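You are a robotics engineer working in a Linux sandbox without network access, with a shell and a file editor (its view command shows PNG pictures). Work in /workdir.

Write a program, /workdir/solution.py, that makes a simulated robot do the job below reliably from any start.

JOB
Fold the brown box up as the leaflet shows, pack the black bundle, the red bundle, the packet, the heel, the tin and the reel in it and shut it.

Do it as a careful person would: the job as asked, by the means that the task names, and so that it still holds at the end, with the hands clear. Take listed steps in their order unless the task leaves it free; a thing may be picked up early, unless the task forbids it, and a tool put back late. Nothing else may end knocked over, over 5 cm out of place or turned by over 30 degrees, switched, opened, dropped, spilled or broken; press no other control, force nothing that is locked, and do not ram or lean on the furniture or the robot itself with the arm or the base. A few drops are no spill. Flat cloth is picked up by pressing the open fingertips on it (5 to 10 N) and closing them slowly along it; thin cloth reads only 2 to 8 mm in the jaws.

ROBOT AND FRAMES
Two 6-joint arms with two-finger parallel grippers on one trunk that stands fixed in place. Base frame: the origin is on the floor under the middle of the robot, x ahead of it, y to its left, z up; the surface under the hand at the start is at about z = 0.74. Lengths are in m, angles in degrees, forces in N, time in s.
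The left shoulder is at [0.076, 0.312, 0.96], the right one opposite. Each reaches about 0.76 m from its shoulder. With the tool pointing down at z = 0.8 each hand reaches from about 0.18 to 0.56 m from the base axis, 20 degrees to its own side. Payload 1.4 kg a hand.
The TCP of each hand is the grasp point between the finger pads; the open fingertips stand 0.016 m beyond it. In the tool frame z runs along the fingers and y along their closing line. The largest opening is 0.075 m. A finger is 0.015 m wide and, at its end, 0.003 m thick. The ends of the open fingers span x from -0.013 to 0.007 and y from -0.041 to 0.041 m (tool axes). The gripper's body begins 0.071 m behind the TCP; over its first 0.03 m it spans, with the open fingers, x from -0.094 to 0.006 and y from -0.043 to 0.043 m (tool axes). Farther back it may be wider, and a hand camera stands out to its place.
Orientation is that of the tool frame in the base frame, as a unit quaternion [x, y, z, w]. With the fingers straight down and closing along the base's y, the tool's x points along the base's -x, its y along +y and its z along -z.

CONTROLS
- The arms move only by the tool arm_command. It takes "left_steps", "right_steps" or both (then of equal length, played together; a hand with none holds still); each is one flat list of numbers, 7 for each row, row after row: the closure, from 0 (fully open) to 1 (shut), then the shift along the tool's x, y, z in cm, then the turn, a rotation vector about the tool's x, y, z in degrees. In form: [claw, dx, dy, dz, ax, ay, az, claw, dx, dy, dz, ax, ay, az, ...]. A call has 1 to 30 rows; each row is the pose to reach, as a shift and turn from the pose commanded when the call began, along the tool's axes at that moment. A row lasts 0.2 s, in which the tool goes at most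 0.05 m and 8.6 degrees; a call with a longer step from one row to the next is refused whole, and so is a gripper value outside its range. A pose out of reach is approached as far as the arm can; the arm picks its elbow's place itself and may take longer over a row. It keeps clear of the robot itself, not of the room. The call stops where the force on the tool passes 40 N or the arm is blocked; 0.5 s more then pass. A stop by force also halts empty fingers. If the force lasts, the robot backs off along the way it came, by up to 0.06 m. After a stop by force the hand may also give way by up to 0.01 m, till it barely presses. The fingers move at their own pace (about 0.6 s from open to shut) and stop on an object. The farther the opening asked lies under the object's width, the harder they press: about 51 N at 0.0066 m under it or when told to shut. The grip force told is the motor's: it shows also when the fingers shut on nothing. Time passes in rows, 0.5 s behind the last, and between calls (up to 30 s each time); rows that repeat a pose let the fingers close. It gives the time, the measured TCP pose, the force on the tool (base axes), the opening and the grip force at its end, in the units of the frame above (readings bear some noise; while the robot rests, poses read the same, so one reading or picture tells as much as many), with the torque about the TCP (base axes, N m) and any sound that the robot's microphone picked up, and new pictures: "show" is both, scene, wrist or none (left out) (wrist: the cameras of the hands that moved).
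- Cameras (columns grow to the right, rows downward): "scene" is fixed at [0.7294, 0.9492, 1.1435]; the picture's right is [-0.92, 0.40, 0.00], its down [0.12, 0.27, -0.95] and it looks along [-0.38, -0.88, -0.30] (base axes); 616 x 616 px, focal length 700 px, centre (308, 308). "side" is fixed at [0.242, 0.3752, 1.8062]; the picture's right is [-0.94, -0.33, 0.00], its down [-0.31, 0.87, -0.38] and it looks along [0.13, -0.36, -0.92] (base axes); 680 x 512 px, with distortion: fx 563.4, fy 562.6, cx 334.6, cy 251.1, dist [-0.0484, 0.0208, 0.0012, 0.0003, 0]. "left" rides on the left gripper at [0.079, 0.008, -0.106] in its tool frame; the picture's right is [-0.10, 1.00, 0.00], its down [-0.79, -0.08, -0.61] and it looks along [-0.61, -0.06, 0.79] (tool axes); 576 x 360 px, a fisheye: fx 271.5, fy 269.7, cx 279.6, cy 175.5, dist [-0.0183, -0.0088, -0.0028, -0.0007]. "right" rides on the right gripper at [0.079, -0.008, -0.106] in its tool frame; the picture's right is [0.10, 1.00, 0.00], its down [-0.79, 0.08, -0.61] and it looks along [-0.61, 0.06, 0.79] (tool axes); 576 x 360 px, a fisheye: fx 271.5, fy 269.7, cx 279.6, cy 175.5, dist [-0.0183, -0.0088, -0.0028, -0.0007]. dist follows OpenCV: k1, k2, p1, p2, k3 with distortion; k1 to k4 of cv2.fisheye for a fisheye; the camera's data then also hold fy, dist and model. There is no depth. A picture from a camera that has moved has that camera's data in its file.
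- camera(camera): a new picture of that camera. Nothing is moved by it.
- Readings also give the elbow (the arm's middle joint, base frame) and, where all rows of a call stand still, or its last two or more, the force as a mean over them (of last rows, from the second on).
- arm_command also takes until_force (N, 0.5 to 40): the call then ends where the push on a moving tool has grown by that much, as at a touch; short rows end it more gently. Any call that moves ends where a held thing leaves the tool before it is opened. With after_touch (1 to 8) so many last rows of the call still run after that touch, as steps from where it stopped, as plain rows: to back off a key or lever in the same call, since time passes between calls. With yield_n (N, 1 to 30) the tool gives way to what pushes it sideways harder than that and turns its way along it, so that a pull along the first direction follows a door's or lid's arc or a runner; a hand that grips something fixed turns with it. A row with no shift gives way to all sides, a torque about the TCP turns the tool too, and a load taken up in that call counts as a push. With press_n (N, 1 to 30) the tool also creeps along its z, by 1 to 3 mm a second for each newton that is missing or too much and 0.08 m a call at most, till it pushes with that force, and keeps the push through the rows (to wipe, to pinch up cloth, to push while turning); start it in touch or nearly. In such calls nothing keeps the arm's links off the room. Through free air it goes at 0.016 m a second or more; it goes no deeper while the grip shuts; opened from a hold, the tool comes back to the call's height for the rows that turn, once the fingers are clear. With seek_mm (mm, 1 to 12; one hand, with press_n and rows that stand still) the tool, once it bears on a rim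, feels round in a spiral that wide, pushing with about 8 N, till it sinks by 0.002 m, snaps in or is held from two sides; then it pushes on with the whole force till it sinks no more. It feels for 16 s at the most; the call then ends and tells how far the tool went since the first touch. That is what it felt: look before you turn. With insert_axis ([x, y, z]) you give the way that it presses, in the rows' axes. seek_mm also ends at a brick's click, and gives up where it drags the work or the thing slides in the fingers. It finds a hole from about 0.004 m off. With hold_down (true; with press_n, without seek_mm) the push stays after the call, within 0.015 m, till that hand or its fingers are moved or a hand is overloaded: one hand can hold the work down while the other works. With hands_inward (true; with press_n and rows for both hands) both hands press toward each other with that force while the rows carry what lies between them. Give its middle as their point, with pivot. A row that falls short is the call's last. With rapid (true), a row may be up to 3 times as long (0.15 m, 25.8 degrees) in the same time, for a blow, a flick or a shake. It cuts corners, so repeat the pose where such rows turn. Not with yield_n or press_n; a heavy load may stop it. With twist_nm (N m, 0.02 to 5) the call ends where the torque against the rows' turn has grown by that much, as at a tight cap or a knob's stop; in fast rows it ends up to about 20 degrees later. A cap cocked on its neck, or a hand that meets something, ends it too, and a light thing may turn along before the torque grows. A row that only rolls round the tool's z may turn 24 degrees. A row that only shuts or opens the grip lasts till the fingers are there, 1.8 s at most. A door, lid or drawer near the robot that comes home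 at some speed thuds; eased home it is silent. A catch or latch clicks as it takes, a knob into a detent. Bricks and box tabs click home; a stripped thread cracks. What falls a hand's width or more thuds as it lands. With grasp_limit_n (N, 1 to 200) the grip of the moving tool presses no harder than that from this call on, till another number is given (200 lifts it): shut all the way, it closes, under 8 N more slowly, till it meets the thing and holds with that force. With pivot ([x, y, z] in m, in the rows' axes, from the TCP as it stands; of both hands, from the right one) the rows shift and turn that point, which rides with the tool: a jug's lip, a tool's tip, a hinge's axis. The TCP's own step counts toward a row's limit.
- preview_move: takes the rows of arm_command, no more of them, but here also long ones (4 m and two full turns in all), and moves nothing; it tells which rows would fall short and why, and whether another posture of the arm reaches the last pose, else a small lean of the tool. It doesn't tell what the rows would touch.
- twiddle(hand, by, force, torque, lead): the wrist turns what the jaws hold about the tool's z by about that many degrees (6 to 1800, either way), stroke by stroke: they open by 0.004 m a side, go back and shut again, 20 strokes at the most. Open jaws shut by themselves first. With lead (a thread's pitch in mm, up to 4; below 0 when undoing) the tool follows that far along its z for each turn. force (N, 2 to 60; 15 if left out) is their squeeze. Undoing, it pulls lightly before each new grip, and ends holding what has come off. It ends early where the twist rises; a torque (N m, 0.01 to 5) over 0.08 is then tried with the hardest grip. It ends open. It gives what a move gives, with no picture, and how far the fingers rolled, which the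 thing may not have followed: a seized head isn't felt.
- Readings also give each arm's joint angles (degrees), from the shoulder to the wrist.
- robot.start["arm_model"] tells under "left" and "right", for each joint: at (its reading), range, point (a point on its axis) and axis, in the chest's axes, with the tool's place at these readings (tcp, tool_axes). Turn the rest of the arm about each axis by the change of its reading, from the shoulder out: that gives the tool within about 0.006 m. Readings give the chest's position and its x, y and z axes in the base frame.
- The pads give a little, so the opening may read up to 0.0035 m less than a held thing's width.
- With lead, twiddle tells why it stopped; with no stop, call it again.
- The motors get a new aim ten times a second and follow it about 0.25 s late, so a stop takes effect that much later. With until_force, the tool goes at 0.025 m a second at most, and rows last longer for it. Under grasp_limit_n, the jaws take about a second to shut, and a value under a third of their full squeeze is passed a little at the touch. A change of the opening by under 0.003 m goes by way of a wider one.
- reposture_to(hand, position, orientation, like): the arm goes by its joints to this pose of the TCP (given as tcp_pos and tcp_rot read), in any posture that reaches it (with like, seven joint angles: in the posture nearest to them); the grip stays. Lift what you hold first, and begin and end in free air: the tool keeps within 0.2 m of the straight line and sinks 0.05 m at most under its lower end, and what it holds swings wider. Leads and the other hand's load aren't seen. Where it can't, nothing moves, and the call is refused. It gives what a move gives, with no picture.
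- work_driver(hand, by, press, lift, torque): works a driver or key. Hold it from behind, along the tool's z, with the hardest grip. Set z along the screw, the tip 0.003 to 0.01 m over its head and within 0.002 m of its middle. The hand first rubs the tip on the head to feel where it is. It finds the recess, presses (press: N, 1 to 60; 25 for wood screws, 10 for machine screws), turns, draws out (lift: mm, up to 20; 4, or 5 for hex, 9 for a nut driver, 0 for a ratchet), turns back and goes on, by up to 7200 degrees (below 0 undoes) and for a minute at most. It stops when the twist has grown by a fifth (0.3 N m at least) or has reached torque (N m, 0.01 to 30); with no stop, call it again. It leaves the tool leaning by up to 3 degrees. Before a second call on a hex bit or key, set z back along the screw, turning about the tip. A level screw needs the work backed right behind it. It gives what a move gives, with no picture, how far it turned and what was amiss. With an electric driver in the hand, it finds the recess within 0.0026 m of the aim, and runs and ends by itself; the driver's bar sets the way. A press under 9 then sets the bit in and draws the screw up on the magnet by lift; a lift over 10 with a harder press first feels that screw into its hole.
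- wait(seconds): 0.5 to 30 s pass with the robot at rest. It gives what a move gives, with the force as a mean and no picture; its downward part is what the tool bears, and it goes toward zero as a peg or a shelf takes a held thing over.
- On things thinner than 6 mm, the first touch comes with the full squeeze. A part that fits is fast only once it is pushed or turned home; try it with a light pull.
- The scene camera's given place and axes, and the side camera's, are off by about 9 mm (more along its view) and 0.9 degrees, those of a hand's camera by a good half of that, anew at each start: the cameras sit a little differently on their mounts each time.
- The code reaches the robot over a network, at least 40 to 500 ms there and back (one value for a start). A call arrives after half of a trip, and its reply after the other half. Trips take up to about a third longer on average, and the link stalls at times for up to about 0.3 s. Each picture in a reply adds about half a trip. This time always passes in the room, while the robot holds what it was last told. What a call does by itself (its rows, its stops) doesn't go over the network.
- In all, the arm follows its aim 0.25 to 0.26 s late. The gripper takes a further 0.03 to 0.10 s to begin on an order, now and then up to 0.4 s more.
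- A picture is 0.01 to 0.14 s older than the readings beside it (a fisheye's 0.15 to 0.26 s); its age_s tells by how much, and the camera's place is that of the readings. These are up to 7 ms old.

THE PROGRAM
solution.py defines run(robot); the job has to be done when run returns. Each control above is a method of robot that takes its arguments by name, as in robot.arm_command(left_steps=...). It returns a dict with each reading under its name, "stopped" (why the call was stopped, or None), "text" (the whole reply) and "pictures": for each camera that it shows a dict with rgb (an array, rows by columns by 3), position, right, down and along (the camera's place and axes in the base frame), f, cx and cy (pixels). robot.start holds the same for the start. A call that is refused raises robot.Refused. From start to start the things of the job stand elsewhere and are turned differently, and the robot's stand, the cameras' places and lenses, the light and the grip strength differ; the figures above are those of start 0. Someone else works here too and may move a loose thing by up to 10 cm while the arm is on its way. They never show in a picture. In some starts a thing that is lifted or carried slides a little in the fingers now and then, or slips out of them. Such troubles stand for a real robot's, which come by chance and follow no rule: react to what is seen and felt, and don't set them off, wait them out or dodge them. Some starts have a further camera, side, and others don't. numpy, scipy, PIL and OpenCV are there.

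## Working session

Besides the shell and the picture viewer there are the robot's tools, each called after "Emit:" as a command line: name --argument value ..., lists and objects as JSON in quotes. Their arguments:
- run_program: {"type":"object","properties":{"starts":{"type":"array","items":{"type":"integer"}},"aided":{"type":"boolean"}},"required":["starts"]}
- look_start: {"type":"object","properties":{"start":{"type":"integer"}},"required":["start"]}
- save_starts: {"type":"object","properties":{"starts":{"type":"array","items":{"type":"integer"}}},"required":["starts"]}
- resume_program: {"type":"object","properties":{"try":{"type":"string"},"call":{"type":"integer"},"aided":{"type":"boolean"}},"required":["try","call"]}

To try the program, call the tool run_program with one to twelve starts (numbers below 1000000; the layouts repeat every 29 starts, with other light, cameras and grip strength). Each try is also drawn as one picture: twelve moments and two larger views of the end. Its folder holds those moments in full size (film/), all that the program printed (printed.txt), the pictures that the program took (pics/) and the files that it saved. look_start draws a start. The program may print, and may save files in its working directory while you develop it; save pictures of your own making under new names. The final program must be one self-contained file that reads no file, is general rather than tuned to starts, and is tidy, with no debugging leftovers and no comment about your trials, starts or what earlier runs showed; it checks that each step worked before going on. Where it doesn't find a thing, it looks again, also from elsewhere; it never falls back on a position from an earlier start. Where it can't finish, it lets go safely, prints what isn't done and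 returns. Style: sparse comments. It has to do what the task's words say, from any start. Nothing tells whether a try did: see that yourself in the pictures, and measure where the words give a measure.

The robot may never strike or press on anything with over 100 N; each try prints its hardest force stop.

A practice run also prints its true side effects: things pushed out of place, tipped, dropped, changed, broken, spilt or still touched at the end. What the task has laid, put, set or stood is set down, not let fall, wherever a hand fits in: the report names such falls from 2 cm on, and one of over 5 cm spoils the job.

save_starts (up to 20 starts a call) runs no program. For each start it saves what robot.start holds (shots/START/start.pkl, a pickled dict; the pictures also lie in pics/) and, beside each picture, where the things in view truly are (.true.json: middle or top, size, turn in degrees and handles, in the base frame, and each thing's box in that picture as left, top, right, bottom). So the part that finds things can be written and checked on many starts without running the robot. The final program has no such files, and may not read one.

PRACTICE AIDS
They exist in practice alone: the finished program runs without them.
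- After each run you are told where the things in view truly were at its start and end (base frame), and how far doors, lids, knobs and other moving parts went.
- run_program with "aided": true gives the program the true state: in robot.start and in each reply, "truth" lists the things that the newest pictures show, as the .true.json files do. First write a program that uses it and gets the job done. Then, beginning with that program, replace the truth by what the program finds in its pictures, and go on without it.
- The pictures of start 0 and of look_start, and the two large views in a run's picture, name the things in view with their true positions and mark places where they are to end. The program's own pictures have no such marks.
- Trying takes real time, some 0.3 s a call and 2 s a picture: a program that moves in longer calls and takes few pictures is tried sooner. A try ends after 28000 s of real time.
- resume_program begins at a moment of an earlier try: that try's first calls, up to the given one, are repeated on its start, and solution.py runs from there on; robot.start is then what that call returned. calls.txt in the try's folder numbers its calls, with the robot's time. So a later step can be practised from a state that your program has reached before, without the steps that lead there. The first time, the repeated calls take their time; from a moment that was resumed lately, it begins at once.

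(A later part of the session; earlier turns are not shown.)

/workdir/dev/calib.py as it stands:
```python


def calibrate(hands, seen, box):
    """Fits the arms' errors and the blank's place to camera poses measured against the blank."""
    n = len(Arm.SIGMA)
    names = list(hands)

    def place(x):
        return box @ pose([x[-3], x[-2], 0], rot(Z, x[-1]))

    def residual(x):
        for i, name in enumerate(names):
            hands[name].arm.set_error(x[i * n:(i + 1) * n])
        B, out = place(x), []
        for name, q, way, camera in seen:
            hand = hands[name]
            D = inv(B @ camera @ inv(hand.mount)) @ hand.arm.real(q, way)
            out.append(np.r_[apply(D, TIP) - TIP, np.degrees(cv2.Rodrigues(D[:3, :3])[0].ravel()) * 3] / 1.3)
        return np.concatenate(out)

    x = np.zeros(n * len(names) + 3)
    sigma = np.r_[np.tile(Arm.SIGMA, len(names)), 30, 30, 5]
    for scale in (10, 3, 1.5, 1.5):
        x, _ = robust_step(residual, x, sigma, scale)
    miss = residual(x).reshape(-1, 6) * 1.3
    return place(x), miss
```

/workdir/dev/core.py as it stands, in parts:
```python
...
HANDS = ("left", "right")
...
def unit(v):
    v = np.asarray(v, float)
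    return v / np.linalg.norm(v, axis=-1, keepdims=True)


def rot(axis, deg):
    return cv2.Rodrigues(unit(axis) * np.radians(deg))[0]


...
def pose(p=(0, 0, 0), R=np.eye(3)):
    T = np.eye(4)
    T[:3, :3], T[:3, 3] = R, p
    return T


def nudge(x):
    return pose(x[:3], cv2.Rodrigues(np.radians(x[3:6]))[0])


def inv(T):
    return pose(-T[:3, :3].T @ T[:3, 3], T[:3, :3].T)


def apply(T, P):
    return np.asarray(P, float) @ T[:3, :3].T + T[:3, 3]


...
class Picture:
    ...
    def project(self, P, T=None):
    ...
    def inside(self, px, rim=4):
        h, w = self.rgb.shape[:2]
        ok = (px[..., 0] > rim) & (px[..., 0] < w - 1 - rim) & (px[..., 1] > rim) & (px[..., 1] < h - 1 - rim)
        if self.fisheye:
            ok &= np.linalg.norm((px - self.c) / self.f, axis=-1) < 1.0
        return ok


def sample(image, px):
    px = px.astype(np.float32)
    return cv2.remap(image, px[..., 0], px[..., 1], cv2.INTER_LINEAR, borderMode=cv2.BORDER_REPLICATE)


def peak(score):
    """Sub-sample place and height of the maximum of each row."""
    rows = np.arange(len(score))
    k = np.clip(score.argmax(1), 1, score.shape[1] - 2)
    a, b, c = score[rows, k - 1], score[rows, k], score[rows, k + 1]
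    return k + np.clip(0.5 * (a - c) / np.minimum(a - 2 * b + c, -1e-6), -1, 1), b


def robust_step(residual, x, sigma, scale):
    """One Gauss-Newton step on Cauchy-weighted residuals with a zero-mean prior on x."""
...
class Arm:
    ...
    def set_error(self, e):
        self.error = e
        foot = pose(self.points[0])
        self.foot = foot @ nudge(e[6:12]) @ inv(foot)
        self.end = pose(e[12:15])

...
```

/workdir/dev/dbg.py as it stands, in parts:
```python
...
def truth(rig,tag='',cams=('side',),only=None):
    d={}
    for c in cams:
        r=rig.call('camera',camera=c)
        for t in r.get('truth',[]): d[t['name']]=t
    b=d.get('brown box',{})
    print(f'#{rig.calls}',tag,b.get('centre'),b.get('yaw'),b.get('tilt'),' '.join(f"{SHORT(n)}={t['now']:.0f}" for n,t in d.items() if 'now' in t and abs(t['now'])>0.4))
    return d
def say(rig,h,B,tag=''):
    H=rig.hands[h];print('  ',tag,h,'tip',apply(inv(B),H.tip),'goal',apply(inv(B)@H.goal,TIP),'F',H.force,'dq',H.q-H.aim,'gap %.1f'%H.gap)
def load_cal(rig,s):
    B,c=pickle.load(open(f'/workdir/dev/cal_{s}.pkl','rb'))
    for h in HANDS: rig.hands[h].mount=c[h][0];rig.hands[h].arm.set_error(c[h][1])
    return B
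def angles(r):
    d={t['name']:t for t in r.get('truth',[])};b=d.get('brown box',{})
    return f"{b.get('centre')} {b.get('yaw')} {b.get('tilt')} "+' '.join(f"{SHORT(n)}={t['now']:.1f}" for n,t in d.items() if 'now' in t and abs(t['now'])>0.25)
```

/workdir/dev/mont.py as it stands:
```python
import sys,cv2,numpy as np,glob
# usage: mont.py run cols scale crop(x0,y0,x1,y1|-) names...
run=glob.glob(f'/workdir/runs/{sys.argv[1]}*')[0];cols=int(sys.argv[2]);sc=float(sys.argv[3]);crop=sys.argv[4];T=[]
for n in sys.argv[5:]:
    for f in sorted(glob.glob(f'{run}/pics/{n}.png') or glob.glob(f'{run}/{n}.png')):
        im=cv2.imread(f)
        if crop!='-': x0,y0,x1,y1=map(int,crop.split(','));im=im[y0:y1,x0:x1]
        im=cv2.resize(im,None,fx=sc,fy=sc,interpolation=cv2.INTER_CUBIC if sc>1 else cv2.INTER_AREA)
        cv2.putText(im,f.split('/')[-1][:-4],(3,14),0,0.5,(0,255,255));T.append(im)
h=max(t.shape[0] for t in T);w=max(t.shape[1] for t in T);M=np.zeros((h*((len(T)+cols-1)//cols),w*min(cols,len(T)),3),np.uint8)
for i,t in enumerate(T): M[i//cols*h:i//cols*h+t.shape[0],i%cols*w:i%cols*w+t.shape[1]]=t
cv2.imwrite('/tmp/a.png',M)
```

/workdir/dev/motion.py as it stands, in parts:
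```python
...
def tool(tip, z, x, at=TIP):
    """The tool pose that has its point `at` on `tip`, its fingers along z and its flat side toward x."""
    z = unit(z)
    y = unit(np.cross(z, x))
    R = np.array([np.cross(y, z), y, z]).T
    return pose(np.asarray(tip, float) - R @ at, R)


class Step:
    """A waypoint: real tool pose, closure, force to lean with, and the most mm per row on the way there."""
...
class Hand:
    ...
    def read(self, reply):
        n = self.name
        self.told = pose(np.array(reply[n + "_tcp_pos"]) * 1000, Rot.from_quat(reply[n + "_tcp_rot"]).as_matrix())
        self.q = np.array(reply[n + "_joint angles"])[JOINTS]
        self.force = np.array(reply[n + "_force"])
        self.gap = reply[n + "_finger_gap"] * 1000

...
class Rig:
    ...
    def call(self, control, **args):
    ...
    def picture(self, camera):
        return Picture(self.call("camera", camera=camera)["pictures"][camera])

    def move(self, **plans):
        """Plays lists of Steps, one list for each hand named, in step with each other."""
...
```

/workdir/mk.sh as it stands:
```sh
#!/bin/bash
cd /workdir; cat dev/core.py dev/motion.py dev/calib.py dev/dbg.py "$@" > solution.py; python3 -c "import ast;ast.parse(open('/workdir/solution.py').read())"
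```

Emit:
run_program --starts '[10]' --aided true

```text
start 10: the program ran to its end; ended at 54 s after 46 calls; force stops 0; side effects: fb box is still touched; picture: runs/013_start10/film.png
truly, at the start (base frame, m): brown box middle [0.392, 0.04, 0.741], turned -90.0 degrees; black bundle middle [0.257, 0.29, 0.75], turned 21.0 degrees; brown box inside top [0.393, 0.04, 0.743], turned -90.0 degrees; red bundle middle [0.434, -0.251, 0.75], turned -116.0 degrees; packet middle [0.478, 0.25, 0.751], turned 163.0 degrees; heel middle [0.68, -0.226, 0.751], turned 73.0 degrees; tin middle [0.585, -0.205, 0.75], turned -2.0 degrees; reel middle [0.565, 0.24, 0.755], turned 147.0 degrees; yellow duster middle [0.373, -0.577, 0.74]; pink sock middle [0.64, -0.682, 0.743]; brown box left front ear middle [0.287, 0.172, 0.741], turned to -0.0 degrees (shut 90.0, open 0.0); brown box left side middle [0.392, 0.171, 0.741], turned to 0.0 degrees (shut 90.0, open 0.0)
truly, at the end (base frame, m): brown box middle [0.391, 0.042, 0.741], turned -91.0 degrees; black bundle middle [0.257, 0.29, 0.75], turned 21.0 degrees; brown box inside top [0.393, 0.042, 0.743], turned -91.0 degrees; red bundle middle [0.434, -0.251, 0.75], turned -116.0 degrees; packet middle [0.478, 0.25, 0.751], turned 163.0 degrees; heel middle [0.68, -0.226, 0.751], turned 73.0 degrees; tin middle [0.585, -0.205, 0.75], turned -2.0 degrees; reel middle [0.565, 0.24, 0.755], turned 147.0 degrees; brown box back wall middle [0.495, 0.041, 0.741], turned to 0.1 degrees (shut 90.0, open 0.0); brown box right side middle [0.39, -0.09, 0.741], turned to 0.1 degrees (shut 90.0, open 0.0); brown box front wall middle [0.287, 0.043, 0.741], turned to -0.0 degrees (shut 90.0,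 open 0.0); brown box right front ear middle [0.285, -0.089, 0.742], turned to 1.0 degrees (shut 90.0, open 0.0); brown box right back ear middle [0.493, -0.09, 0.742], turned to 0.1 degrees (shut 90.0, open 0.0); brown box left side middle [0.392, 0.173, 0.742], turned to 0.0 degrees (shut 90.0, open 0.0); brown box wall top middle [0.259, 0.043, 0.742], turned to -0.0 degrees (shut 90.0, open 0.0); brown box left back ear middle [0.495, 0.172, 0.742], turned to 0.1 degrees (shut 90.0, open 0.0)
truly, parts that move: brown box left front ear turns from 90 (shut) to 0 (open) degrees: -0 at the start, -0 to -0 on the way, -0 at the end; brown box left side turns from 90 (shut) to 0 (open) degrees: 0 at the start, 0 to 0 on the way, 0 at the end; brown box back wall turns from 90 (shut) to 0 (open) degrees: 0 at the start, 0 to 0.1 on the way, 0.1 at the end; brown box right side turns from 90 (shut) to 0 (open) degrees: 0 at the start, 0 to 0.2 on the way, 0.1 at the end; brown box front wall turns from 90 (shut) to 0 (open) degrees: -0 at the start, -0 to -0 on the way, -0 at the end; brown box right back ear turns from 90 (shut) to 0 (open) degrees: 0 at the start, 0 to 0.1 on the way, 0.1 at the end; brown box wall top turns from 90 (shut) to 0 (open) degrees: -0 at the start, -0 to -0 on the way, -0 at the end; brown box right front ear turns from 90 (shut) to 0 (open) degrees: -0 at the start, -0 to 3 on the way, 1 at the end
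    left tip [ 13.4 -19.1  -1.3] goal [ 17.9 -22.4   2.1] F [ 1.4 -3.9 20. ] dq [-0.   0.1  0.5  0.3 -0.1 -0. ] gap 0.0
contact [-5.9  1.  -1.7] [-4.4 -0.9  4.1]
 no pic [0.392, 0.04, 0.741] -90.0 0 
-4 [-1.5  1.8 -1.2] [-3.4  0.6  1. ] [0.392, 0.04, 0.741] -90.0 0 
 no pic [0.392, 0.04, 0.741] -90.0 0 
-2 [-0.5  2.7 -0.9] [-3.8  1.7 -0.6] [0.392, 0.04, 0.741] -90.0 0 
 no pic [0.392, 0.04, 0.741] -90.0 0 Rfear=2.1
0 [0.1 4.2 1.9] [-3.6  0.9 -1.2] [0.392, 0.04, 0.741] -90.0 0 Rfear=2.1
 no pic [0.392, 0.04, 0.741] -90.0 0 Rfear=3.0
2 [0.5 5.8 3.6] [-2.5  1.5 -0.6] [0.392, 0.04, 0.741] -90.0 0 Rfear=3.0
 no pic [0.392, 0.04, 0.741] -90.0 0 Rfear=1.0
4 [9.3 6.9 8.8] [-0.1  1.3  0.2] [0.392, 0.04, 0.741] -90.0 0 Rfear=1.0
 no pic [0.392, 0.04, 0.741] -90.0 0 Rfear=1.0
6 [12.8  8.8 11.7] [-0.9  0.5 -0.5] [0.392, 0.04, 0.741] -90.0 0 Rfear=1.0
 no pic [0.392, 0.04, 0.741] -90.0 0 Rfear=1.0
8 [14.3  7.7 11.9] [-0.6 -1.3 -1.2] [0.392, 0.04, 0.741] -90.0 0 Rfear=1.0
 no pic [0.392, 0.04, 0.741] -90.0 0 Rfear=1.0
12 [23.7 21.5 22.7] [ 0.8  0.  -1.1] [0.392, 0.04, 0.741] -90.0 0 Rfear=1.0
 no pic [0.392, 0.04, 0.741] -90.0 0 Rfear=1.0
16 [25.1 18.2 25.2] [ 0.7 -0.1 -1.3] [0.392, 0.04, 0.741] -90.0 0 Rfear=1.0
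#24 after [0.392, 0.04, 0.741] -90.0 0 Rfear=1
contact [ 2.8 -6.4 -1.9] [-1.6 -4.5  6.5]
 no pic [0.391, 0.041, 0.741] -90.0 0 Rfear=1.0
-4 [-0.7  1.1 -0.3] [ 1.7 -7.8 -0.3] [0.391, 0.041, 0.741] -90.0 0 Rfear=1.0
 no pic [0.391, 0.041, 0.741] -90.0 0 Rfear=1.0
-2 [0.  2.  0.1] [ 0.2 -6.2 -1.1] [0.391, 0.041, 0.741] -90.0 0 Rfear=1.0
 no pic [0.391, 0.041, 0.741] -90.0 0 Rfear=1.0
0 [1.1 2.4 0.3] [ 1.2 -6.1 -1.1] [0.391, 0.041, 0.741] -90.0 0 Rfear=1.0
 no pic [0.391, 0.041, 0.741] -91.0 0 Rfear=1.0
2 [ 0.2 12.5  6.4] [ 1.2 -0.5 -0.3] [0.391, 0.042, 0.741] -91.0 0 Rfear=1.0
 no pic [0.391, 0.042, 0.741] -91.0 0 Rfear=1.0
4 [-0.  23.8 11.7] [-1.4 -3.4 -3.4] [0.391, 0.042, 0.741] -91.0 0 Rfear=1.0
 no pic [0.391, 0.042, 0.741] -91.0 0 Rfear=1.0
6 [-0.4 23.8 12.1] [ 2.3 -2.5 -2.3] [0.391, 0.042, 0.741] -91.0 0 Rfear=1.0
 no pic [0.391, 0.042, 0.741] -91.0 0 Rfear=1.0
8 [-0.2 23.9 12.2] [ 0.  -2.2 -3.4] [0.391, 0.042, 0.741] -91.0 0 Rfear=1.0
 no pic [0.391, 0.042, 0.741] -91.0 0 Rfear=1.0
12 [-0.5 24.  15. ] [ 1.6 -2.3 -3.2] [0.391, 0.042, 0.741] -91.0 0 Rfear=1.0
 no pic [0.391, 0.042, 0.741] -91.0 0 Rfear=1.0
16 [-2.5 24.7 19. ] [ 0.6 -2.3 -3.5] [0.391, 0.042, 0.741] -91.0 0 Rfear=1.0
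#46 after [0.391, 0.042, 0.741] -91.0 0 Rfear=1
```

```bash
cd /workdir
cat > dev/e1.py <<'E'
def run(robot):
    rig=Rig(robot);B=load_cal(rig,10);L,R=rig.hands['left'],rig.hands['right']
    hold=lambda z:B@tool([0,135,z],[0.2,-0.3,-1],[-1,0,0])
    rig.move(left=[Step(hold(80),1),Step(hold(15),pace=15),Step(hold(-3),pace=5)])
    rig.move(left=[Step(pose([0,0,-2])@L.T,push=[0,0,-25],rows=3)]);say(rig,'left',B)
    truth(rig,'start')
    for claw,t,deep in ((1,0,16),(1,12,16),(1,25,20),(0,30,20)):
        s,c=np.sin(np.radians(t)),np.cos(np.radians(t))
        at=np.array([1,-37.5 if claw==0 else 3,16])
        def side(y,z,a=0):
            H=pose([0,106.5,0])@pose(R=rot(X,-a))@pose([0,-106.5,0])
            return B@H@tool([0,y,z],[0,s,-c],[-1,0,0],at)
        rig.move(right=[Step(side(-166,40),claw),Step(side(-166,15),pace=15),Step(side(-166,-4),pace=4),Step(side(-156+deep,-4),pace=3)])
        print('try',claw,t,deep)
        for a in (1,2,3,5,8,12,16,20,25,30):
            rig.move(right=[Step(side(-156+deep,-4,a),pace=3)])
            p=apply(inv(B)@R.T,at)
            print(a,p,'r %.1f'%np.hypot(p[1]-106.5,p[2]),R.force,angles(rig.reply))
            if np.hypot(p[1]-106.5,p[2])<262-deep+4 and a>2: break
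        else:
            rig.call('camera',camera='scene')
            for a in (25,20,15,10,5,1):
                rig.move(right=[Step(side(-156+deep,-4,a),pace=6)])
                print(a,apply(inv(B)@R.T,at),R.force,angles(rig.reply))
            rig.move(right=[Step(side(-180,20),pace=8),Step(side(-180,60))])
            break
        rig.move(right=[Step(side(-180,20,a),pace=8),Step(side(-180,60))])
    rig.move(left=[Step(hold(-3),rows=2),Step(hold(80),pace=8)])
    truth(rig,'end',('side','scene'))
E
./mk.sh dev/e1.py
```

```text
(no output)
```

Emit:
run_program --starts '[10]' --aided true

```text
start 10: the program ran to its end; ended at 69 s after 37 calls; force stops 0; side effects: none; picture: runs/014_start10/film.png
truly, at the start (base frame, m): brown box middle [0.392, 0.04, 0.741], turned -90.0 degrees; black bundle middle [0.257, 0.29, 0.75], turned 21.0 degrees; brown box inside top [0.393, 0.04, 0.743], turned -90.0 degrees; red bundle middle [0.434, -0.251, 0.75], turned -116.0 degrees; packet middle [0.478, 0.25, 0.751], turned 163.0 degrees; heel middle [0.68, -0.226, 0.751], turned 73.0 degrees; tin middle [0.585, -0.205, 0.75], turned -2.0 degrees; reel middle [0.565, 0.24, 0.755], turned 147.0 degrees; yellow duster middle [0.373, -0.577, 0.74]; pink sock middle [0.64, -0.682, 0.743]; brown box left front ear middle [0.287, 0.172, 0.741], turned to -0.0 degrees (shut 90.0, open 0.0); brown box left side middle [0.392, 0.171, 0.741], turned to 0.0 degrees (shut 90.0, open 0.0)
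truly, at the end (base frame, m): brown box middle [0.391, 0.04, 0.742], turned -90.0 degrees; black bundle middle [0.257, 0.29, 0.75], turned 21.0 degrees; brown box inside top [0.392, 0.04, 0.743], turned -90.0 degrees; red bundle middle [0.434, -0.251, 0.75], turned -116.0 degrees; packet middle [0.478, 0.25, 0.751], turned 163.0 degrees; heel middle [0.68, -0.226, 0.751], turned 73.0 degrees; tin middle [0.585, -0.205, 0.75], turned -2.0 degrees; reel middle [0.565, 0.24, 0.755], turned 147.0 degrees; brown box left side middle [0.392, 0.171, 0.741], turned to -0.0 degrees (shut 90.0, open 0.0); brown box right side middle [0.39, -0.091, 0.742], turned to -0.0 degrees (shut 90.0, open 0.0); brown box right back ear middle [0.493, -0.092, 0.742], turned to 0.0 degrees (shut 90.0, open 0.0); brown box left front ear middle [0.287, 0.172, 0.742], turned to 0.2 degrees (shut 90.0, open 0.0); brown box left back ear middle [0.495, 0.17, 0.742], turned to 0.3 degrees (shut 90.0, open 0.0); brown box right front ear middle [0.285, -0.09, 0.742], turned to 0.0 degrees (shut 90.0, open 0.0); brown box front wall middle [0.287, 0.041, 0.742], turned to 0.1 degrees (shut 90.0, open 0.0); brown box back wall middle [0.495, 0.039, 0.742], turned to 0.1 degrees (shut 90.0, open 0.0)
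truly, parts that move: brown box left front ear turns from 90 (shut) to 0 (open) degrees: -0 at the start, -0 to 0.2 on the way, 0.2 at the end; brown box left side turns from 90 (shut) to 0 (open) degrees: 0 at the start, -0.1 to 10.5 on the way, -0 at the end; brown box left back ear turns from 90 (shut) to 0 (open) degrees: 0 at the start, 0 to 0.3 on the way, 0.3 at the end; brown box back wall turns from 90 (shut) to 0 (open) degrees: 0 at the start, 0 to 3 on the way, 0.1 at the end; brown box front wall turns from 90 (shut) to 0 (open) degrees: 0 at the start, 0 to 0.4 on the way, 0.1 at the end; brown box wall top turns from 90 (shut) to 0 (open) degrees: -0 at the start, -0 to -0 on the way, -0 at the end; brown box left lid wing turns from 90 (shut) to 0 (open) degrees: 0 at the start, 0 to 0 on the way, 0 at the end; brown box inner wall turns from 90 (shut) to 0 (open) degrees: -0 at the start, -0 to -0 on the way, -0 at the end
    left tip [ -5.9 135.2  -1.7] goal [ -0.8 133.5   0.3] F [ 1.2 -1.1 18.7] dq [ 0.1 -0.2  0.8 -0.1  0.3 -0.1] gap 0.0
#3 start [0.392, 0.04, 0.741] -90.0 0 
try 1 0 16
1 [   2.2 -154.8   -1.3] r 261.3 [-1.4 -3.3 -1. ] [0.392, 0.04, 0.742] -90.0 0 
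2 [   2.5 -153.8    4.8] r 260.4 [-0.5 -2.7 -0.1] [0.391, 0.04, 0.744] -90.0 1 Lside=1.2 Rside=0.5 bwall=0.3
3 [   2.5 -153.     9. ] r 259.6 [ 0.3 -2.7 -1.1] [0.391, 0.04, 0.745] -90.0 2 Lside=1.9 Rside=0.7 bwall=0.5
5 [   2.6 -152.3   17.7] r 259.4 [ 0.6 -2.7 -1.7] [0.391, 0.04, 0.749] -90.0 4 Lside=3.7 Rside=1.2 bwall=1.1
8 [   1.7 -151.3   32. ] r 259.8 [-2.5 -4.  -0.3] [0.391, 0.041, 0.755] -90.0 7 Lside=6.9 Rside=1.9 bwall=2.0 fwall=0.3
12 [   1.4 -148.6   49. ] r 259.8 [-2.6 -3.7  0. ] [0.391, 0.042, 0.761] -90.0 11 Lside=10.5 Rside=2.7 bwall=3.0 fwall=0.4
16 [   4.7 -133.7   65.6] r 249.0 [-2.3 -2.1 -0.4] [0.391, 0.04, 0.742] -90.0 0 Rside=0.8
try 1 12 16
1 [   4.1 -153.8   -0.5] r 260.3 [-1.  -3.1 -2.1] [0.391, 0.04, 0.742] -90.0 0 Rside=0.5
2 [   4.7 -152.8    4.4] r 259.3 [ 0.4 -3.4  0. ] [0.391, 0.04, 0.743] -90.0 1 Lside=0.8 Rside=0.5
3 [   4.7 -153.3    5.7] r 259.8 [ 0.8 -2.6 -0.8] [0.391, 0.04, 0.744] -90.0 1 Lside=1.1 Rside=0.5
5 [   4.4 -152.7   14.3] r 259.6 [ 2.  -2.2 -0.9] [0.391, 0.04, 0.747] -90.0 3 Lside=2.8 Rside=0.9 bwall=0.6
8 [   4.  -151.5   26.8] r 259.4 [ 1.  -2.2 -1.2] [0.391, 0.041, 0.752] -90.0 6 Lside=5.5 Rside=1.5 bwall=1.5
12 [   4.  -148.4   46.2] r 259.0 [-0.3 -3.3 -1.8] [0.391, 0.042, 0.76] -90.0 10 Lside=9.6 Rside=2.4 bwall=2.7 fwall=0.4
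16 [   1.  -138.6   63.9] r 253.3 [-2.  -0.9 -0.2] [0.391, 0.04, 0.742] -91.0 0 Rside=0.7
20 [   1.4 -127.7   82.1] r 248.1 [-2.4 -0.8  0. ] [0.391, 0.04, 0.742] -91.0 0 Rside=0.7
try 1 25 20
1 [   7.8 -153.8    0.8] r 260.3 [ 0.1 -5.7  2. ] [0.391, 0.04, 0.741] -91.0 0 Rside=0.5
2 [   2.9 -153.6    2.8] r 260.2 [ 0.2 -4.4 -0.4] [0.391, 0.04, 0.741] -91.0 0 Rside=0.5
3 [   1.2 -147.7    6.4] r 254.3 [ 0.3 -1.3 -0.4] [0.391, 0.04, 0.741] -91.0 0 Rside=0.5
5 [   2.3 -135.4   18.3] r 242.6 [-0.9  0.2 -0.8] [0.391, 0.04, 0.741] -91.0 0 Rside=0.5
try 0 30 20
1 [   8.7 -154.2    0.5] r 260.7 [-0.3 -5.2  0.4] [0.391, 0.04, 0.741] -90.0 0 Rside=0.3 Lbear=0.3
2 [   2.2 -154.     0.9] r 260.5 [-0.2 -4.2 -0.7] [0.391, 0.04, 0.741] -91.0 0 Rside=0.3 Lbear=0.3
3 [   1.3 -138.8    8.1] r 245.5 [ 0.4 -0.8 -1.1] [0.391, 0.04, 0.742] -90.0 0 Lbear=0.3
#37 end [0.391, 0.04, 0.742] -90.0 0
```

```bash
cd /workdir
cat > dev/e1.py <<'E'
def about(p,axis,deg): return pose(p)@pose(R=rot(axis,deg))@pose(-np.asarray(p,float))
def run(robot):
    rig=Rig(robot);B=load_cal(rig,10);L,R=rig.hands['left'],rig.hands['right']
    hold=lambda z:B@tool([0,-150,z],[0.2,0.2,-1],[-1,0,0])
    rig.move(right=[Step(hold(80),1),Step(hold(15),pace=15),Step(hold(-3),pace=5)])
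    rig.move(right=[Step(pose([0,0,-2])@R.T,push=[0,0,-18],rows=3)]);say(rig,'right',B)
    truth(rig,'start')
    n=-Y
    def fork(xa,d,z,yaw,roll,ramp,at):
        Rm=rot(X,-ramp)@rot(Z,yaw)@rot(Y,roll)@tool([0,0,0],-Z,n)[:3,:3]
        return B@pose(np.array([xa,155.7-d,z])-Rm@at,Rm)
    R0=tool([0,0,0],-Z,n)[:3,:3];s=np.sign(R0[0,1])
    A=np.array([7,-39*s,16.]);Bf=np.array([7,39*s,16.])   # A nearer the robot
    def go(T,tag,pace=3,**k):
        rig.move(left=[Step(T,0,pace=pace,**k)])
        M=inv(B)@L.T
        print(tag,'A',apply(M,A),'B',apply(M,Bf),'q7 %.0f'%L.q[5],L.force,angles(rig.reply))
    go(fork(-30,-10,50,7,0,0,A),'above',30)
    go(fork(-30,-10,12,7,0,0,A),'near',12)
    go(fork(-30,-10,-3,7,-3,0,A),'down',4)
    go(fork(-30,16,-3,7,-3,0,A),'in')
    rig.picture('left');truth(rig)
    go(fork(-30,16,8,7,0,0,A),'lift')
    go(fork(-30,17,24,7,13,0,A),'roll')
    rig.picture('left');truth(rig)
    go(fork(-30,17,24,0,13,0,A),'yaw0')
    C=Bf-[0,0,18]
    p=apply(inv(B)@L.goal,C);print(p)
    go(fork(p[0],17,p[2],-6,13,0,C),'yaw-')
    rig.picture('left');truth(rig)
    go(fork(p[0],18,p[2]+10,-6,13,15,C),'ramp15')
    go(fork(p[0],18,p[2]+10,-6,0,30,C),'ramp30')
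    rig.picture('left');truth(rig)
    go(fork(p[0],20,p[2]+25,0,0,45,C),'ramp45')
    rig.picture('left');truth(rig,cams=('scene','side'))
E
./mk.sh dev/e1.py
```

```text
(no output)
```

Emit:
run_program --starts '[10]' --aided true

```text
start 10: the program ran to its end; ended at 28 s after 25 calls; force stops 0; side effects: fb box right side is still touched; fb tacks is still touched; picture: runs/015_start10/film.png
truly, at the start (base frame, m): brown box middle [0.392, 0.04, 0.741], turned -90.0 degrees; black bundle middle [0.257, 0.29, 0.75], turned 21.0 degrees; brown box inside top [0.393, 0.04, 0.743], turned -90.0 degrees; red bundle middle [0.434, -0.251, 0.75], turned -116.0 degrees; packet middle [0.478, 0.25, 0.751], turned 163.0 degrees; heel middle [0.68, -0.226, 0.751], turned 73.0 degrees; tin middle [0.585, -0.205, 0.75], turned -2.0 degrees; reel middle [0.565, 0.24, 0.755], turned 147.0 degrees; yellow duster middle [0.373, -0.577, 0.74]; pink sock middle [0.64, -0.682, 0.743]; brown box left front ear middle [0.287, 0.172, 0.741], turned to -0.0 degrees (shut 90.0, open 0.0); brown box left side middle [0.392, 0.171, 0.741], turned to 0.0 degrees (shut 90.0, open 0.0)
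truly, at the end (base frame, m): brown box middle [0.391, 0.04, 0.741], turned -90.0 degrees; black bundle middle [0.257, 0.29, 0.75], turned 21.0 degrees; brown box inside top [0.393, 0.04, 0.743], turned -90.0 degrees; red bundle middle [0.434, -0.251, 0.75], turned -116.0 degrees; packet middle [0.479, 0.249, 0.751], turned 163.0 degrees; heel middle [0.68, -0.226, 0.751], turned 73.0 degrees; tin middle [0.585, -0.205, 0.75], turned -2.0 degrees; reel middle [0.565, 0.24, 0.755], turned 147.0 degrees; brown box right side middle [0.391, -0.091, 0.741], turned to -0.1 degrees (shut 90.0, open 0.0); brown box left side middle [0.392, 0.171, 0.742], turned to 0.8 degrees (shut 90.0, open 0.0); brown box left back ear middle [0.495, 0.17, 0.742], turned to -0.0 degrees (shut 90.0, open 0.0); brown box right back ear middle [0.494, -0.092, 0.742], turned to 0.3 degrees (shut 90.0, open 0.0); brown box right front ear middle [0.286, -0.091, 0.742], turned to 0.2 degrees (shut 90.0, open 0.0); brown box left front ear middle [0.287, 0.171, 0.742], turned to -0.0 degrees (shut 90.0, open 0.0); brown box back wall middle [0.495, 0.039, 0.741], turned to 0.0 degrees (shut 90.0, open 0.0); brown box front wall middle [0.288, 0.04, 0.742], turned to 0.0 degrees (shut 90.0, open 0.0)
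truly, parts that move: brown box left front ear turns from 90 (shut) to 0 (open) degrees: -0 at the start, -0 to -0 on the way, -0 at the end; brown box left side turns from 90 (shut) to 0 (open) degrees: 0 at the start, 0 to 0.8 on the way, 0.8 at the end; brown box right side turns from 90 (shut) to 0 (open) degrees: -0 at the start, -0.1 to 4.2 on the way, -0.1 at the end; brown box right back ear turns from 90 (shut) to 0 (open) degrees: 0 at the start, 0 to 0.3 on the way, 0.3 at the end; brown box right front ear turns from 90 (shut) to 0 (open) degrees: 0 at the start, 0 to 0.2 on the way, 0.2 at the end; brown box back wall turns from 90 (shut) to 0 (open) degrees: 0 at the start, 0 to 1.2 on the way, 0 at the end; brown box front wall turns from 90 (shut) to 0 (open) degrees: 0 at the start, 0 to 0.1 on the way, 0 at the end; brown box wall top turns from 90 (shut) to 0 (open) degrees: 0 at the start, 0 to 0 on the way, 0 at the end
    right tip [   0.  -152.5   -2.3] goal [   0.3 -150.8   -2.2] F [-0.2 -1.2 20.9] dq [-0.  -0.1  0.1  0.1  0.5  0.2] gap 0.0
#3 start [0.392, 0.04, 0.741] -90.0 0 
above A [-29.1 167.3  50.1] B [ 48.5 174.4  49.8] q7 103 [-1.9  0.9  0.7] [0.392, 0.04, 0.741] -90.0 0 
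near A [-29.9 165.7  12.9] B [ 47.4 175.8  12.8] q7 105 [-0.2  0.1  1.9] [0.392, 0.04, 0.741] -90.0 0 
down A [-27.7 163.1   2.9] B [ 49.7 172.1   7.3] q7 105 [-1.9  0.3  8.4] [0.392, 0.04, 0.741] -90.0 0 
in A [-24.7 155.1   0.1] B [ 52.5 165.2   5.7] q7 109 [-1.   6.  10.2] [0.392, 0.04, 0.741] -90.0 0 
#9  [0.392, 0.04, 0.741] -90.0 0 
lift A [-22.7 153.4   5.8] B [ 54.6 163.1   8.6] q7 108 [-1.2  3.  -0.1] [0.392, 0.04, 0.744] -90.0 1 Rside=1.2 Lside=0.5 Rbear=0.3 bwall=0.3
roll A [-22.3 152.3  19.4] B [ 53.8 161.4   4.9] q7 104 [-0.2  3.2 -0.5] [0.392, 0.04, 0.75] -90.0 4 Rside=4.2 Lside=0.8 Rbear=0.3 bwall=1.2
#13  [0.391, 0.04, 0.75] -90.0 4 Rside=4 Lside=1 bwall=1
yaw0 A [-26.9 140.8  25.3] B [ 49.2 141.3   8.3] q7 100 [-0.5  1.8  0.3] [0.391, 0.04, 0.741] -90.0 0 Lside=0.8 Rbear=0.3
[ 50.  138.7  24. ]
yaw- A [-28.5 147.7  26.5] B [ 47.2 140.    9.4] q7 94 [-0.9  0.1  0.6] [0.391, 0.04, 0.741] -90.0 0 Lside=0.8 Rbear=0.3
#17  [0.391, 0.04, 0.741] -90.0 0 Lside=1
ramp15 A [-28.2 146.   30.6] B [ 47.5 133.8  16.2] q7 85 [ 0.  -0.5  0.5] [0.391, 0.04, 0.741] -90.0 0 Lside=0.8 Rbear=0.3
ramp30 A [-30.4 136.   13.8] B [ 47.2 128.6  17.2] q7 82 [ 2.1 -0.6 -1. ] [0.391, 0.04, 0.741] -90.0 0 Lside=0.8 Rbear=0.3
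#21  [0.391, 0.04, 0.741] -90.0 0 Lside=1
ramp45 A [-22.  124.9  38.1] B [ 56.  125.   38.9] q7 84 [-1.7  0.   1.5] [0.391, 0.04, 0.741] -90.0 0 Lside=0.8 Rbear=0.3
#25  [0.391, 0.04, 0.741] -90.0 0 Lside=1
```

```bash
cd /workdir; ls runs/015_start10/pics | grep png | tr '\n' ' '; python3 dev/mont.py 015 2 1.2 - '*_left'
```

```text
000_left.png 000_right.png 000_scene.png 000_side.png 004_side.png 010_left.png 011_side.png 015_left.png 016_side.png 019_left.png 020_side.png 024_left.png 025_side.png 027_left.png 028_scene.png 029_side.png 
```

View /tmp/a.png

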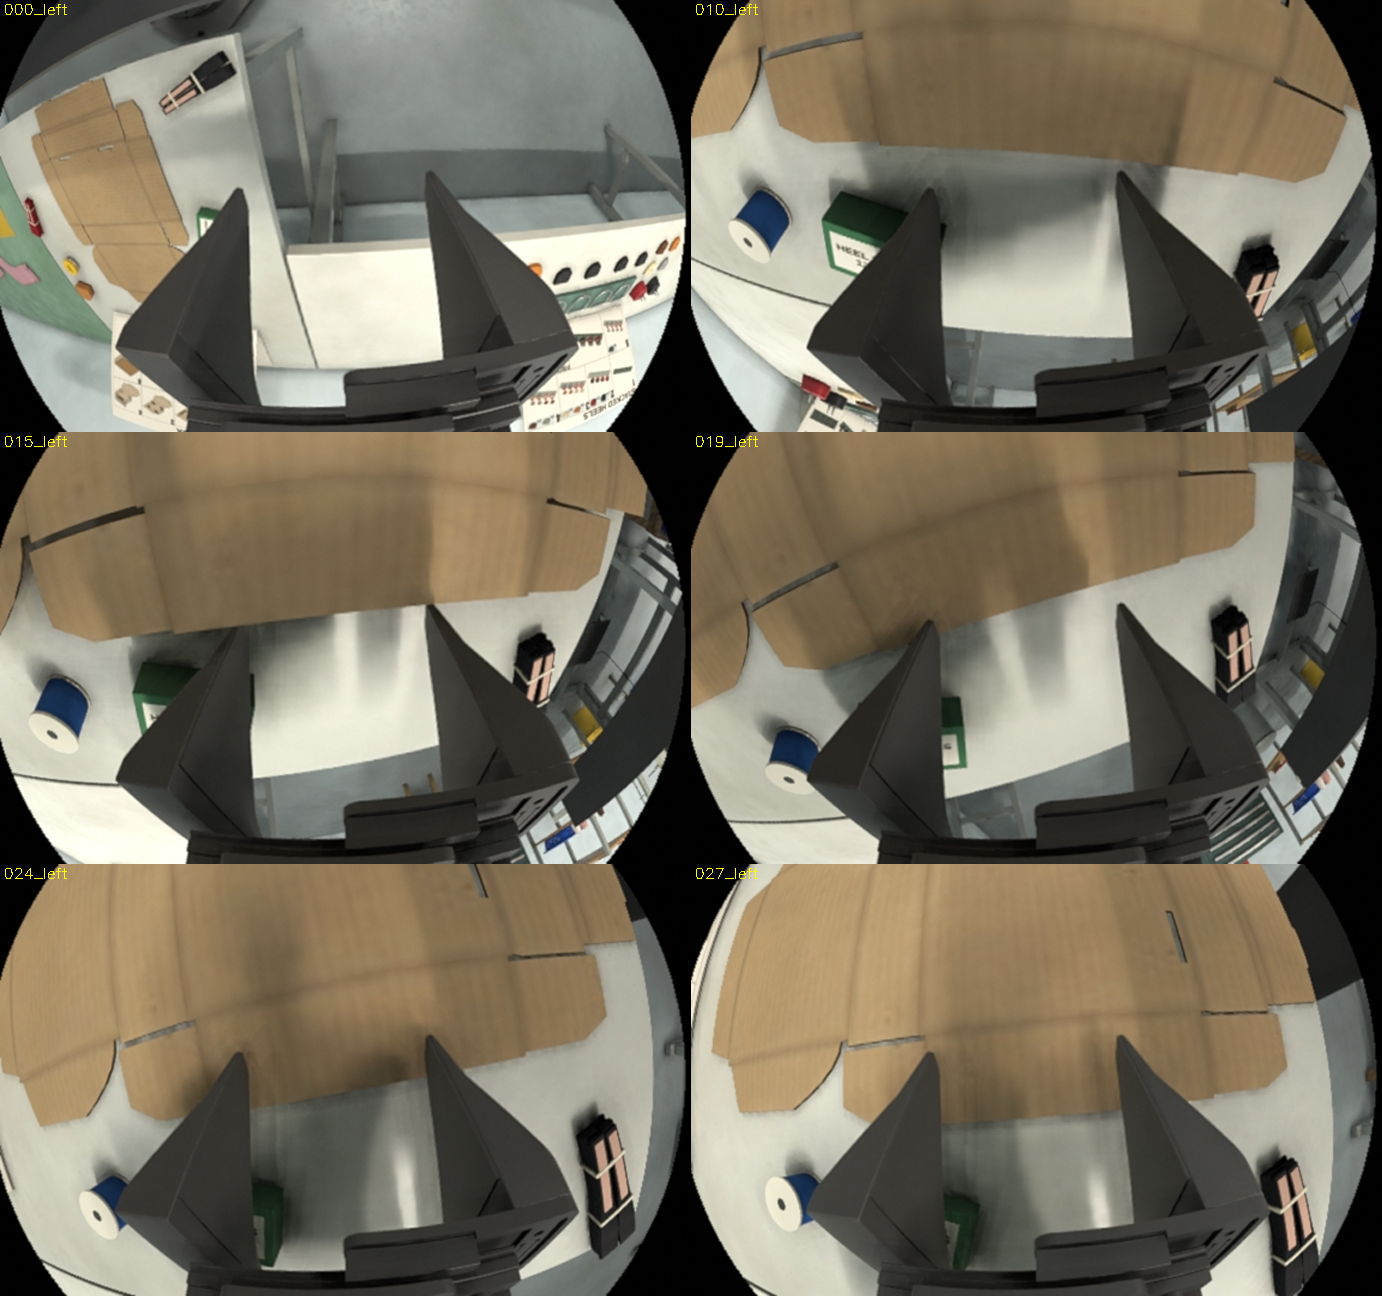

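```bash
cd /workdir; cat dev/mkcal.py; cat dev/lib0.py | head -60; python3 -c "
import pickle
s=pickle.load(open('runs/005_start10/snaps.pkl','rb'));print(type(s),len(s));
x=s[0] if isinstance(s,list) else s
print(type(x), x.keys() if isinstance(x,dict) else [type(v) for v in x])
"; cat runs/015_start10/pics/024_left.json
```

```text
import pickle,sys,importlib.util
src=open('/workdir/dev/lib0.py').read()+open('/workdir/dev/cam.py').read()+open('/workdir/dev/fit0.py').read()
old={};exec(src,old)
np.set_printoptions(precision=2,suppress=True,linewidth=160)
ALL=pickle.load(open('/tmp/all.pkl','rb'))
for run,B in (('005_start10',pose([391.7,40.2,740],rot(Z,-0.2))),('005_start18',pose([401,35,740]))):
    S=pickle.load(open(f'/workdir/runs/{run}/snaps.pkl','rb'));hands={h:Hand(h,S[0]) for h in HANDS};seen=[]
    for h in HANDS:
        hands[h].mount,e=fit_mount([Picture(r['pictures'][h]) for r in S[1:] if r['h']==h and r.get('pictures')],hands[h].mount)
        D=[d for d in ALL if d['run']==run and d['h']==h]
        for i,d in enumerate(D):
            if i and d['i']['n']>80 and d['i']['rms']<0.4:
                T=d['T'].copy();T[:3,3]*=1000;seen.append((h,d['q'],np.clip((d['q']-D[i-1]['q'])/1.5,-1,1),inv(B)@T))
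    Bf,miss=calibrate(hands,seen,B);print(Bf[:3,3],rotvec(Bf[:3,:3]),miss.std(0))
    for h in HANDS: print(hands[h].arm.error)
    pickle.dump((Bf,{h:(hands[h].mount,hands[h].arm.error) for h in HANDS}),open(f'/workdir/dev/cal_{run[9:]}.pkl','wb'))
import numpy as np, cv2, pickle
from scipy.spatial.transform import Rotation as Rot, Slerp
np.set_printoptions(precision=4, suppress=True, linewidth=160)
def rot(axis, deg):
    a=np.asarray(axis,float); return Rot.from_rotvec(a/np.linalg.norm(a)*np.radians(deg)).as_matrix()
X,Y,Z=np.eye(3)
DOWN=np.diag([-1.,1,-1])
def pose(p,R):
    T=np.eye(4);T[:3,:3]=R;T[:3,3]=p;return T
def interp(A,B,t):
    rv=Rot.from_matrix(A[:3,:3].T@B[:3,:3]).as_rotvec()
    return pose(A[:3,3]*(1-t)+B[:3,3]*t, A[:3,:3]@Rot.from_rotvec(rv*t).as_matrix())
def dist(A,B):
    return np.linalg.norm(A[:3,3]-B[:3,3]), np.degrees(Rot.from_matrix(A[:3,:3].T@B[:3,:3]).magnitude())
class Bot:
    def __init__(s,robot):
        s.r=robot; s.last=robot.start; s.log=[]
        s.cmd={h:s.meas(h) for h in ('left','right')}
        s.claw={h:float(np.clip(1-s.last[h+'_finger_gap']/0.075,0,1)) for h in ('left','right')}
    def meas(s,h):
        return pose(s.last[h+'_tcp_pos'],Rot.from_quat(s.last[h+'_tcp_rot']).as_matrix())
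    def path(s,h,wps,step=0.04,ang=8,claw=None):
        out=[];cur=s.cmd[h];c0=s.claw[h]
        for w in wps:
            T,c=w if isinstance(w,tuple) else (w,c0 if claw is None else claw)
            d,a=dist(cur,T);n=max(1,int(np.ceil(max(d/step,a/ang))))
            out+=[(interp(cur,T,(i+1)/n),c) for i in range(n)]
            cur=T;c0=c
        return out
    def play(s,paths,**kw):
        n=max(len(p) for p in paths.values())
        for h in paths: paths[h]=paths[h]+[paths[h][-1]]*(n-len(paths[h]))
        for i in range(0,n,30):
            args={}
            for h,p in paths.items():
                rows=[];inv=np.linalg.inv(s.cmd[h])
                for T,c in p[i:i+30]:
                    D=inv@T
                    rows+=[float(c)]+list(map(float,D[:3,3]*100))+list(map(float,np.degrees(Rot.from_matrix(D[:3,:3]).as_rotvec())))
                args[h+'_steps']=rows
            k=dict(kw)
            if i+30<n: k.pop('show',None)
            s.last=s.r.arm_command(**args,**k)
            for h,p in paths.items():
                s.cmd[h],s.claw[h]=p[i:i+30][-1]
            if s.last['stopped']:
                print('STOP',s.last['stopped'])
                for h in paths: s.cmd[h]=s.meas(h)
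                break
        return s.last
    def go(s,h,*wps,step=0.04,ang=8,claw=None,**kw):
        return s.play({h:s.path(h,wps,step,ang,claw)},**kw)
    def say(s,h,tag=''):
        M=s.meas(h);C=s.cmd[h]
        print(tag,h,'t',s.last['time_s'],'pos',np.round(M[:3,3]*1000,1),'err',np.round((M[:3,3]-C[:3,3])*1000,1),'rerr',np.round(np.degrees(Rot.from_matrix(M[:3,:3]@C[:3,:3].T).as_rotvec()),1),'F',s.last[h+'_force'],'gap',s.last[h+'_finger_gap'],'q',s.last[h+'_joint angles'])
<class 'list'> 207
<class 'dict'> dict_keys(['stopped', 'text', 'time_s', 'left_tcp_pos', 'left_tcp_rot', 'left_force', 'left_ft_torque', 'left_finger_gap', 'left_grasp_force', 'left_joint angles', 'left_elbow', 'right_tcp_pos', 'right_tcp_rot', 'right_force', 'right_ft_torque', 'right_finger_gap', 'right_grasp_force', 'right_joint angles', 'right_elbow', 'chest position', 'chest axes', 'pictures', 'arm_model'])
{"position": [0.3826, 0.1662, 0.8967], "right": [-0.969, 0.1997, -0.1451], "down": [0.1761, 0.9712, 0.1601], "along": [0.173, 0.1296, -0.9763], "f": 271.5, "cx": 279.6, "cy": 175.5, "fy": 269.7, "dist": [-0.0183, -0.0088, -0.0028, -0.0007], "model": "fisheye", "age_s": 0.23}
```

```bash
cd /workdir; cat > dev/flat.py <<'E'


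# ---- the flat blank (box frame: x toward the lid, y to the left, origin under the middle of the bottom)

HALF = [(-181.4, 0), (-181.4, 43), (-184.3, 45), (-184.3, 75), (-181.4, 77), (-181.4, 100.4), (-134.8, 103),
        (-128.2, 103), (-128.2, 106), (-134.7, 109), (-134.7, 144), (-114, 153.7), (-76, 153.7), (-76, 155.7),
        (76, 155.7), (76, 153.8), (112, 153.8), (131.9, 144), (131.9, 109), (133.5, 102), (142, 117), (158, 131.4),
        (181, 143.5), (255.5, 143.5), (270, 102), (277, 102), (277, 97.8), (318.7, 85.3), (318.7, 0)]
BLANK = np.array(HALF + [(x, -y) for x, y in HALF[-2:0:-1]], float)


def rim_points(outline, gap=5):
    points, normals = [], []
    for a, b in zip(outline, np.roll(outline, -1, 0)):
        length = np.linalg.norm(b - a)
        if length > 11:
            t = (b - a) / length
            for s in np.linspace(3, length - 3, max(2, int(length / gap))):
                points.append([*(a + t * s), 0]), normals.append([-t[1], t[0], 0])
    return np.array(points), np.array(normals)


RIM, RIM_OUT = rim_points(BLANK)


def fit_flat(pic, camera, reaches=(30, 22, 14, 8, 5, 4, 4)):
    """The camera's pose in the box frame from the outline of the flat blank; also the matches and their miss."""
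    image = pic.rgb.astype(np.float32)
    brown, light = cv2.GaussianBlur(image[..., 0] - image[..., 2], (0, 0), 0.7), image.mean(-1)
    x, sigma = np.zeros(6), np.array([30, 30, 30, 6, 6, 6.0])
    for reach in reaches:
        T = camera @ nudge(x)
        P = RIM + np.outer(np.where(((T[:3, 3] - RIM) * RIM_OUT).sum(1) > 0, 0.3, 3.0), Z)
        px = pic.project(P, T)
        along = unit(pic.project(P + np.cross(Z, RIM_OUT), T) - px + 1e-9)
        out = np.c_[-along[:, 1], along[:, 0]]
        out *= np.sign(((pic.project(P + RIM_OUT, T) - px) * out).sum(1))[:, None]
        steps = np.arange(-reach - 4, reach + 4.1, 0.5)
        line = px[:, None] + out[:, None] * steps[:, None]
        b, l = sample(brown, line), sample(light, line)
        k, drop = peak((b[:, :-4] - b[:, 4:])[:, 6:-6])
        i, j = np.arange(len(k)), np.rint(k).astype(int) + 8
        ok = (drop > 12) & (l[i, j + 7] > 0.9 * l[i, j - 7]) & (b[i, j - 7] > 0.2 * l[i, j - 7]) & pic.inside(px)
        ok &= np.abs(k / 2 - reach) < reach - 0.3
        if ok.sum() < 20:
            return camera, 0, 9.0
        found, normal, P = (px + out * (k / 2 - reach)[:, None])[ok], out[ok], P[ok]
        for _ in range(3):
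            x, _ = robust_step(lambda v: ((pic.project(P, camera @ nudge(v)) - found) * normal).sum(1), x, sigma,
                               max(0.6, reach / 4))
    miss = np.abs(((pic.project(P, camera @ nudge(x)) - found) * normal).sum(1))
    return camera @ nudge(x), int((miss < 1).sum()), np.median(miss)
E
cat > /tmp/mos.py <<'E'
import pickle
exec(open('/workdir/dev/core.py').read()+open('/workdir/dev/motion.py').read()+open('/workdir/dev/flat.py').read())
S=pickle.load(open('/workdir/runs/005_start10/snaps.pkl','rb'))
B,c=pickle.load(open('/workdir/dev/cal_10.pkl','rb'))
hands={h:Hand(h,S[0]) for h in HANDS}
for h in HANDS: hands[h].mount=c[h][0];hands[h].arm.set_error(c[h][1])
sc=3
xs=np.arange(-195,330,1/sc);ys=np.arange(165,-165,-1/sc)
G=np.stack(list(np.meshgrid(xs,ys))+[np.full((len(ys),len(xs)),3.0)],-1)
acc=np.zeros(G.shape,np.float32);W=np.zeros(G.shape[:2],np.float32)
for r in S[1:]:
    if not r.get('pictures'): continue
    h=r['h'];H=hands[h];H.read(r);p=Picture(r['pictures'][h])
    T,n,m=fit_flat(p,inv(B)@H.T@H.mount)
    if n<80 or m>0.35: continue
    px=p.project(G,T);v=sample(p.rgb,px).astype(np.float32)
    d=np.linalg.norm(G-T[:3,3],axis=-1);w=((T[2,3]/d)**6/(d/200)**6)*p.inside(px)
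    dark=cv2.dilate((cv2.blur(p.rgb.max(-1),(9,9))<75).astype(np.uint8),np.ones((15,15)))
    w*=1-sample(dark.astype(np.float32),px)
    acc+=v*w[...,None];W+=w
M=(acc/(W[...,None]+1e-9)).clip(0,255).astype(np.uint8)
cv2.imwrite('/tmp/mos.png',M[...,::-1]);np.save('/tmp/mos.npy',M)
for x in (-120,-100,-85,85,100,120,130):
    for s in (1,-1):
        col=M[:,int((x+195)*sc)].astype(float);i=int((165-s*106)*sc)
        print(x,s,' '.join('%d'%(col[i-s*k*sc//1,0]-col[i-s*k*sc//1,2]) for k in range(-6,7)))
E
python3 /tmp/mos.py
```

```text
-120 1 64 64 63 62 61 61 60 53 39 35 47 59 63
-120 -1 50 52 51 52 52 52 53 50 41 31 34 43 50
-100 1 64 63 63 63 63 62 61 54 39 34 46 58 63
-100 -1 54 54 53 51 52 52 51 47 38 30 34 44 50
-85 1 66 65 65 66 66 66 65 56 40 36 51 63 67
-85 -1 55 56 55 55 55 55 54 50 40 32 34 42 48
85 1 63 64 63 63 60 59 52 39 26 21 31 44 55
85 -1 62 62 62 62 60 57 49 36 26 26 39 54 60
100 1 66 63 63 63 62 60 53 40 27 24 34 49 61
100 -1 59 60 59 59 57 54 47 35 26 26 36 48 56
120 1 63 63 63 62 62 59 51 39 27 23 31 47 59
120 -1 59 59 59 59 58 54 47 36 27 27 36 48 55
130 1 58 57 53 46 37 30 24 20 17 21 30 43 54
130 -1 51 47 42 35 29 23 21 19 20 25 33 45 52
```

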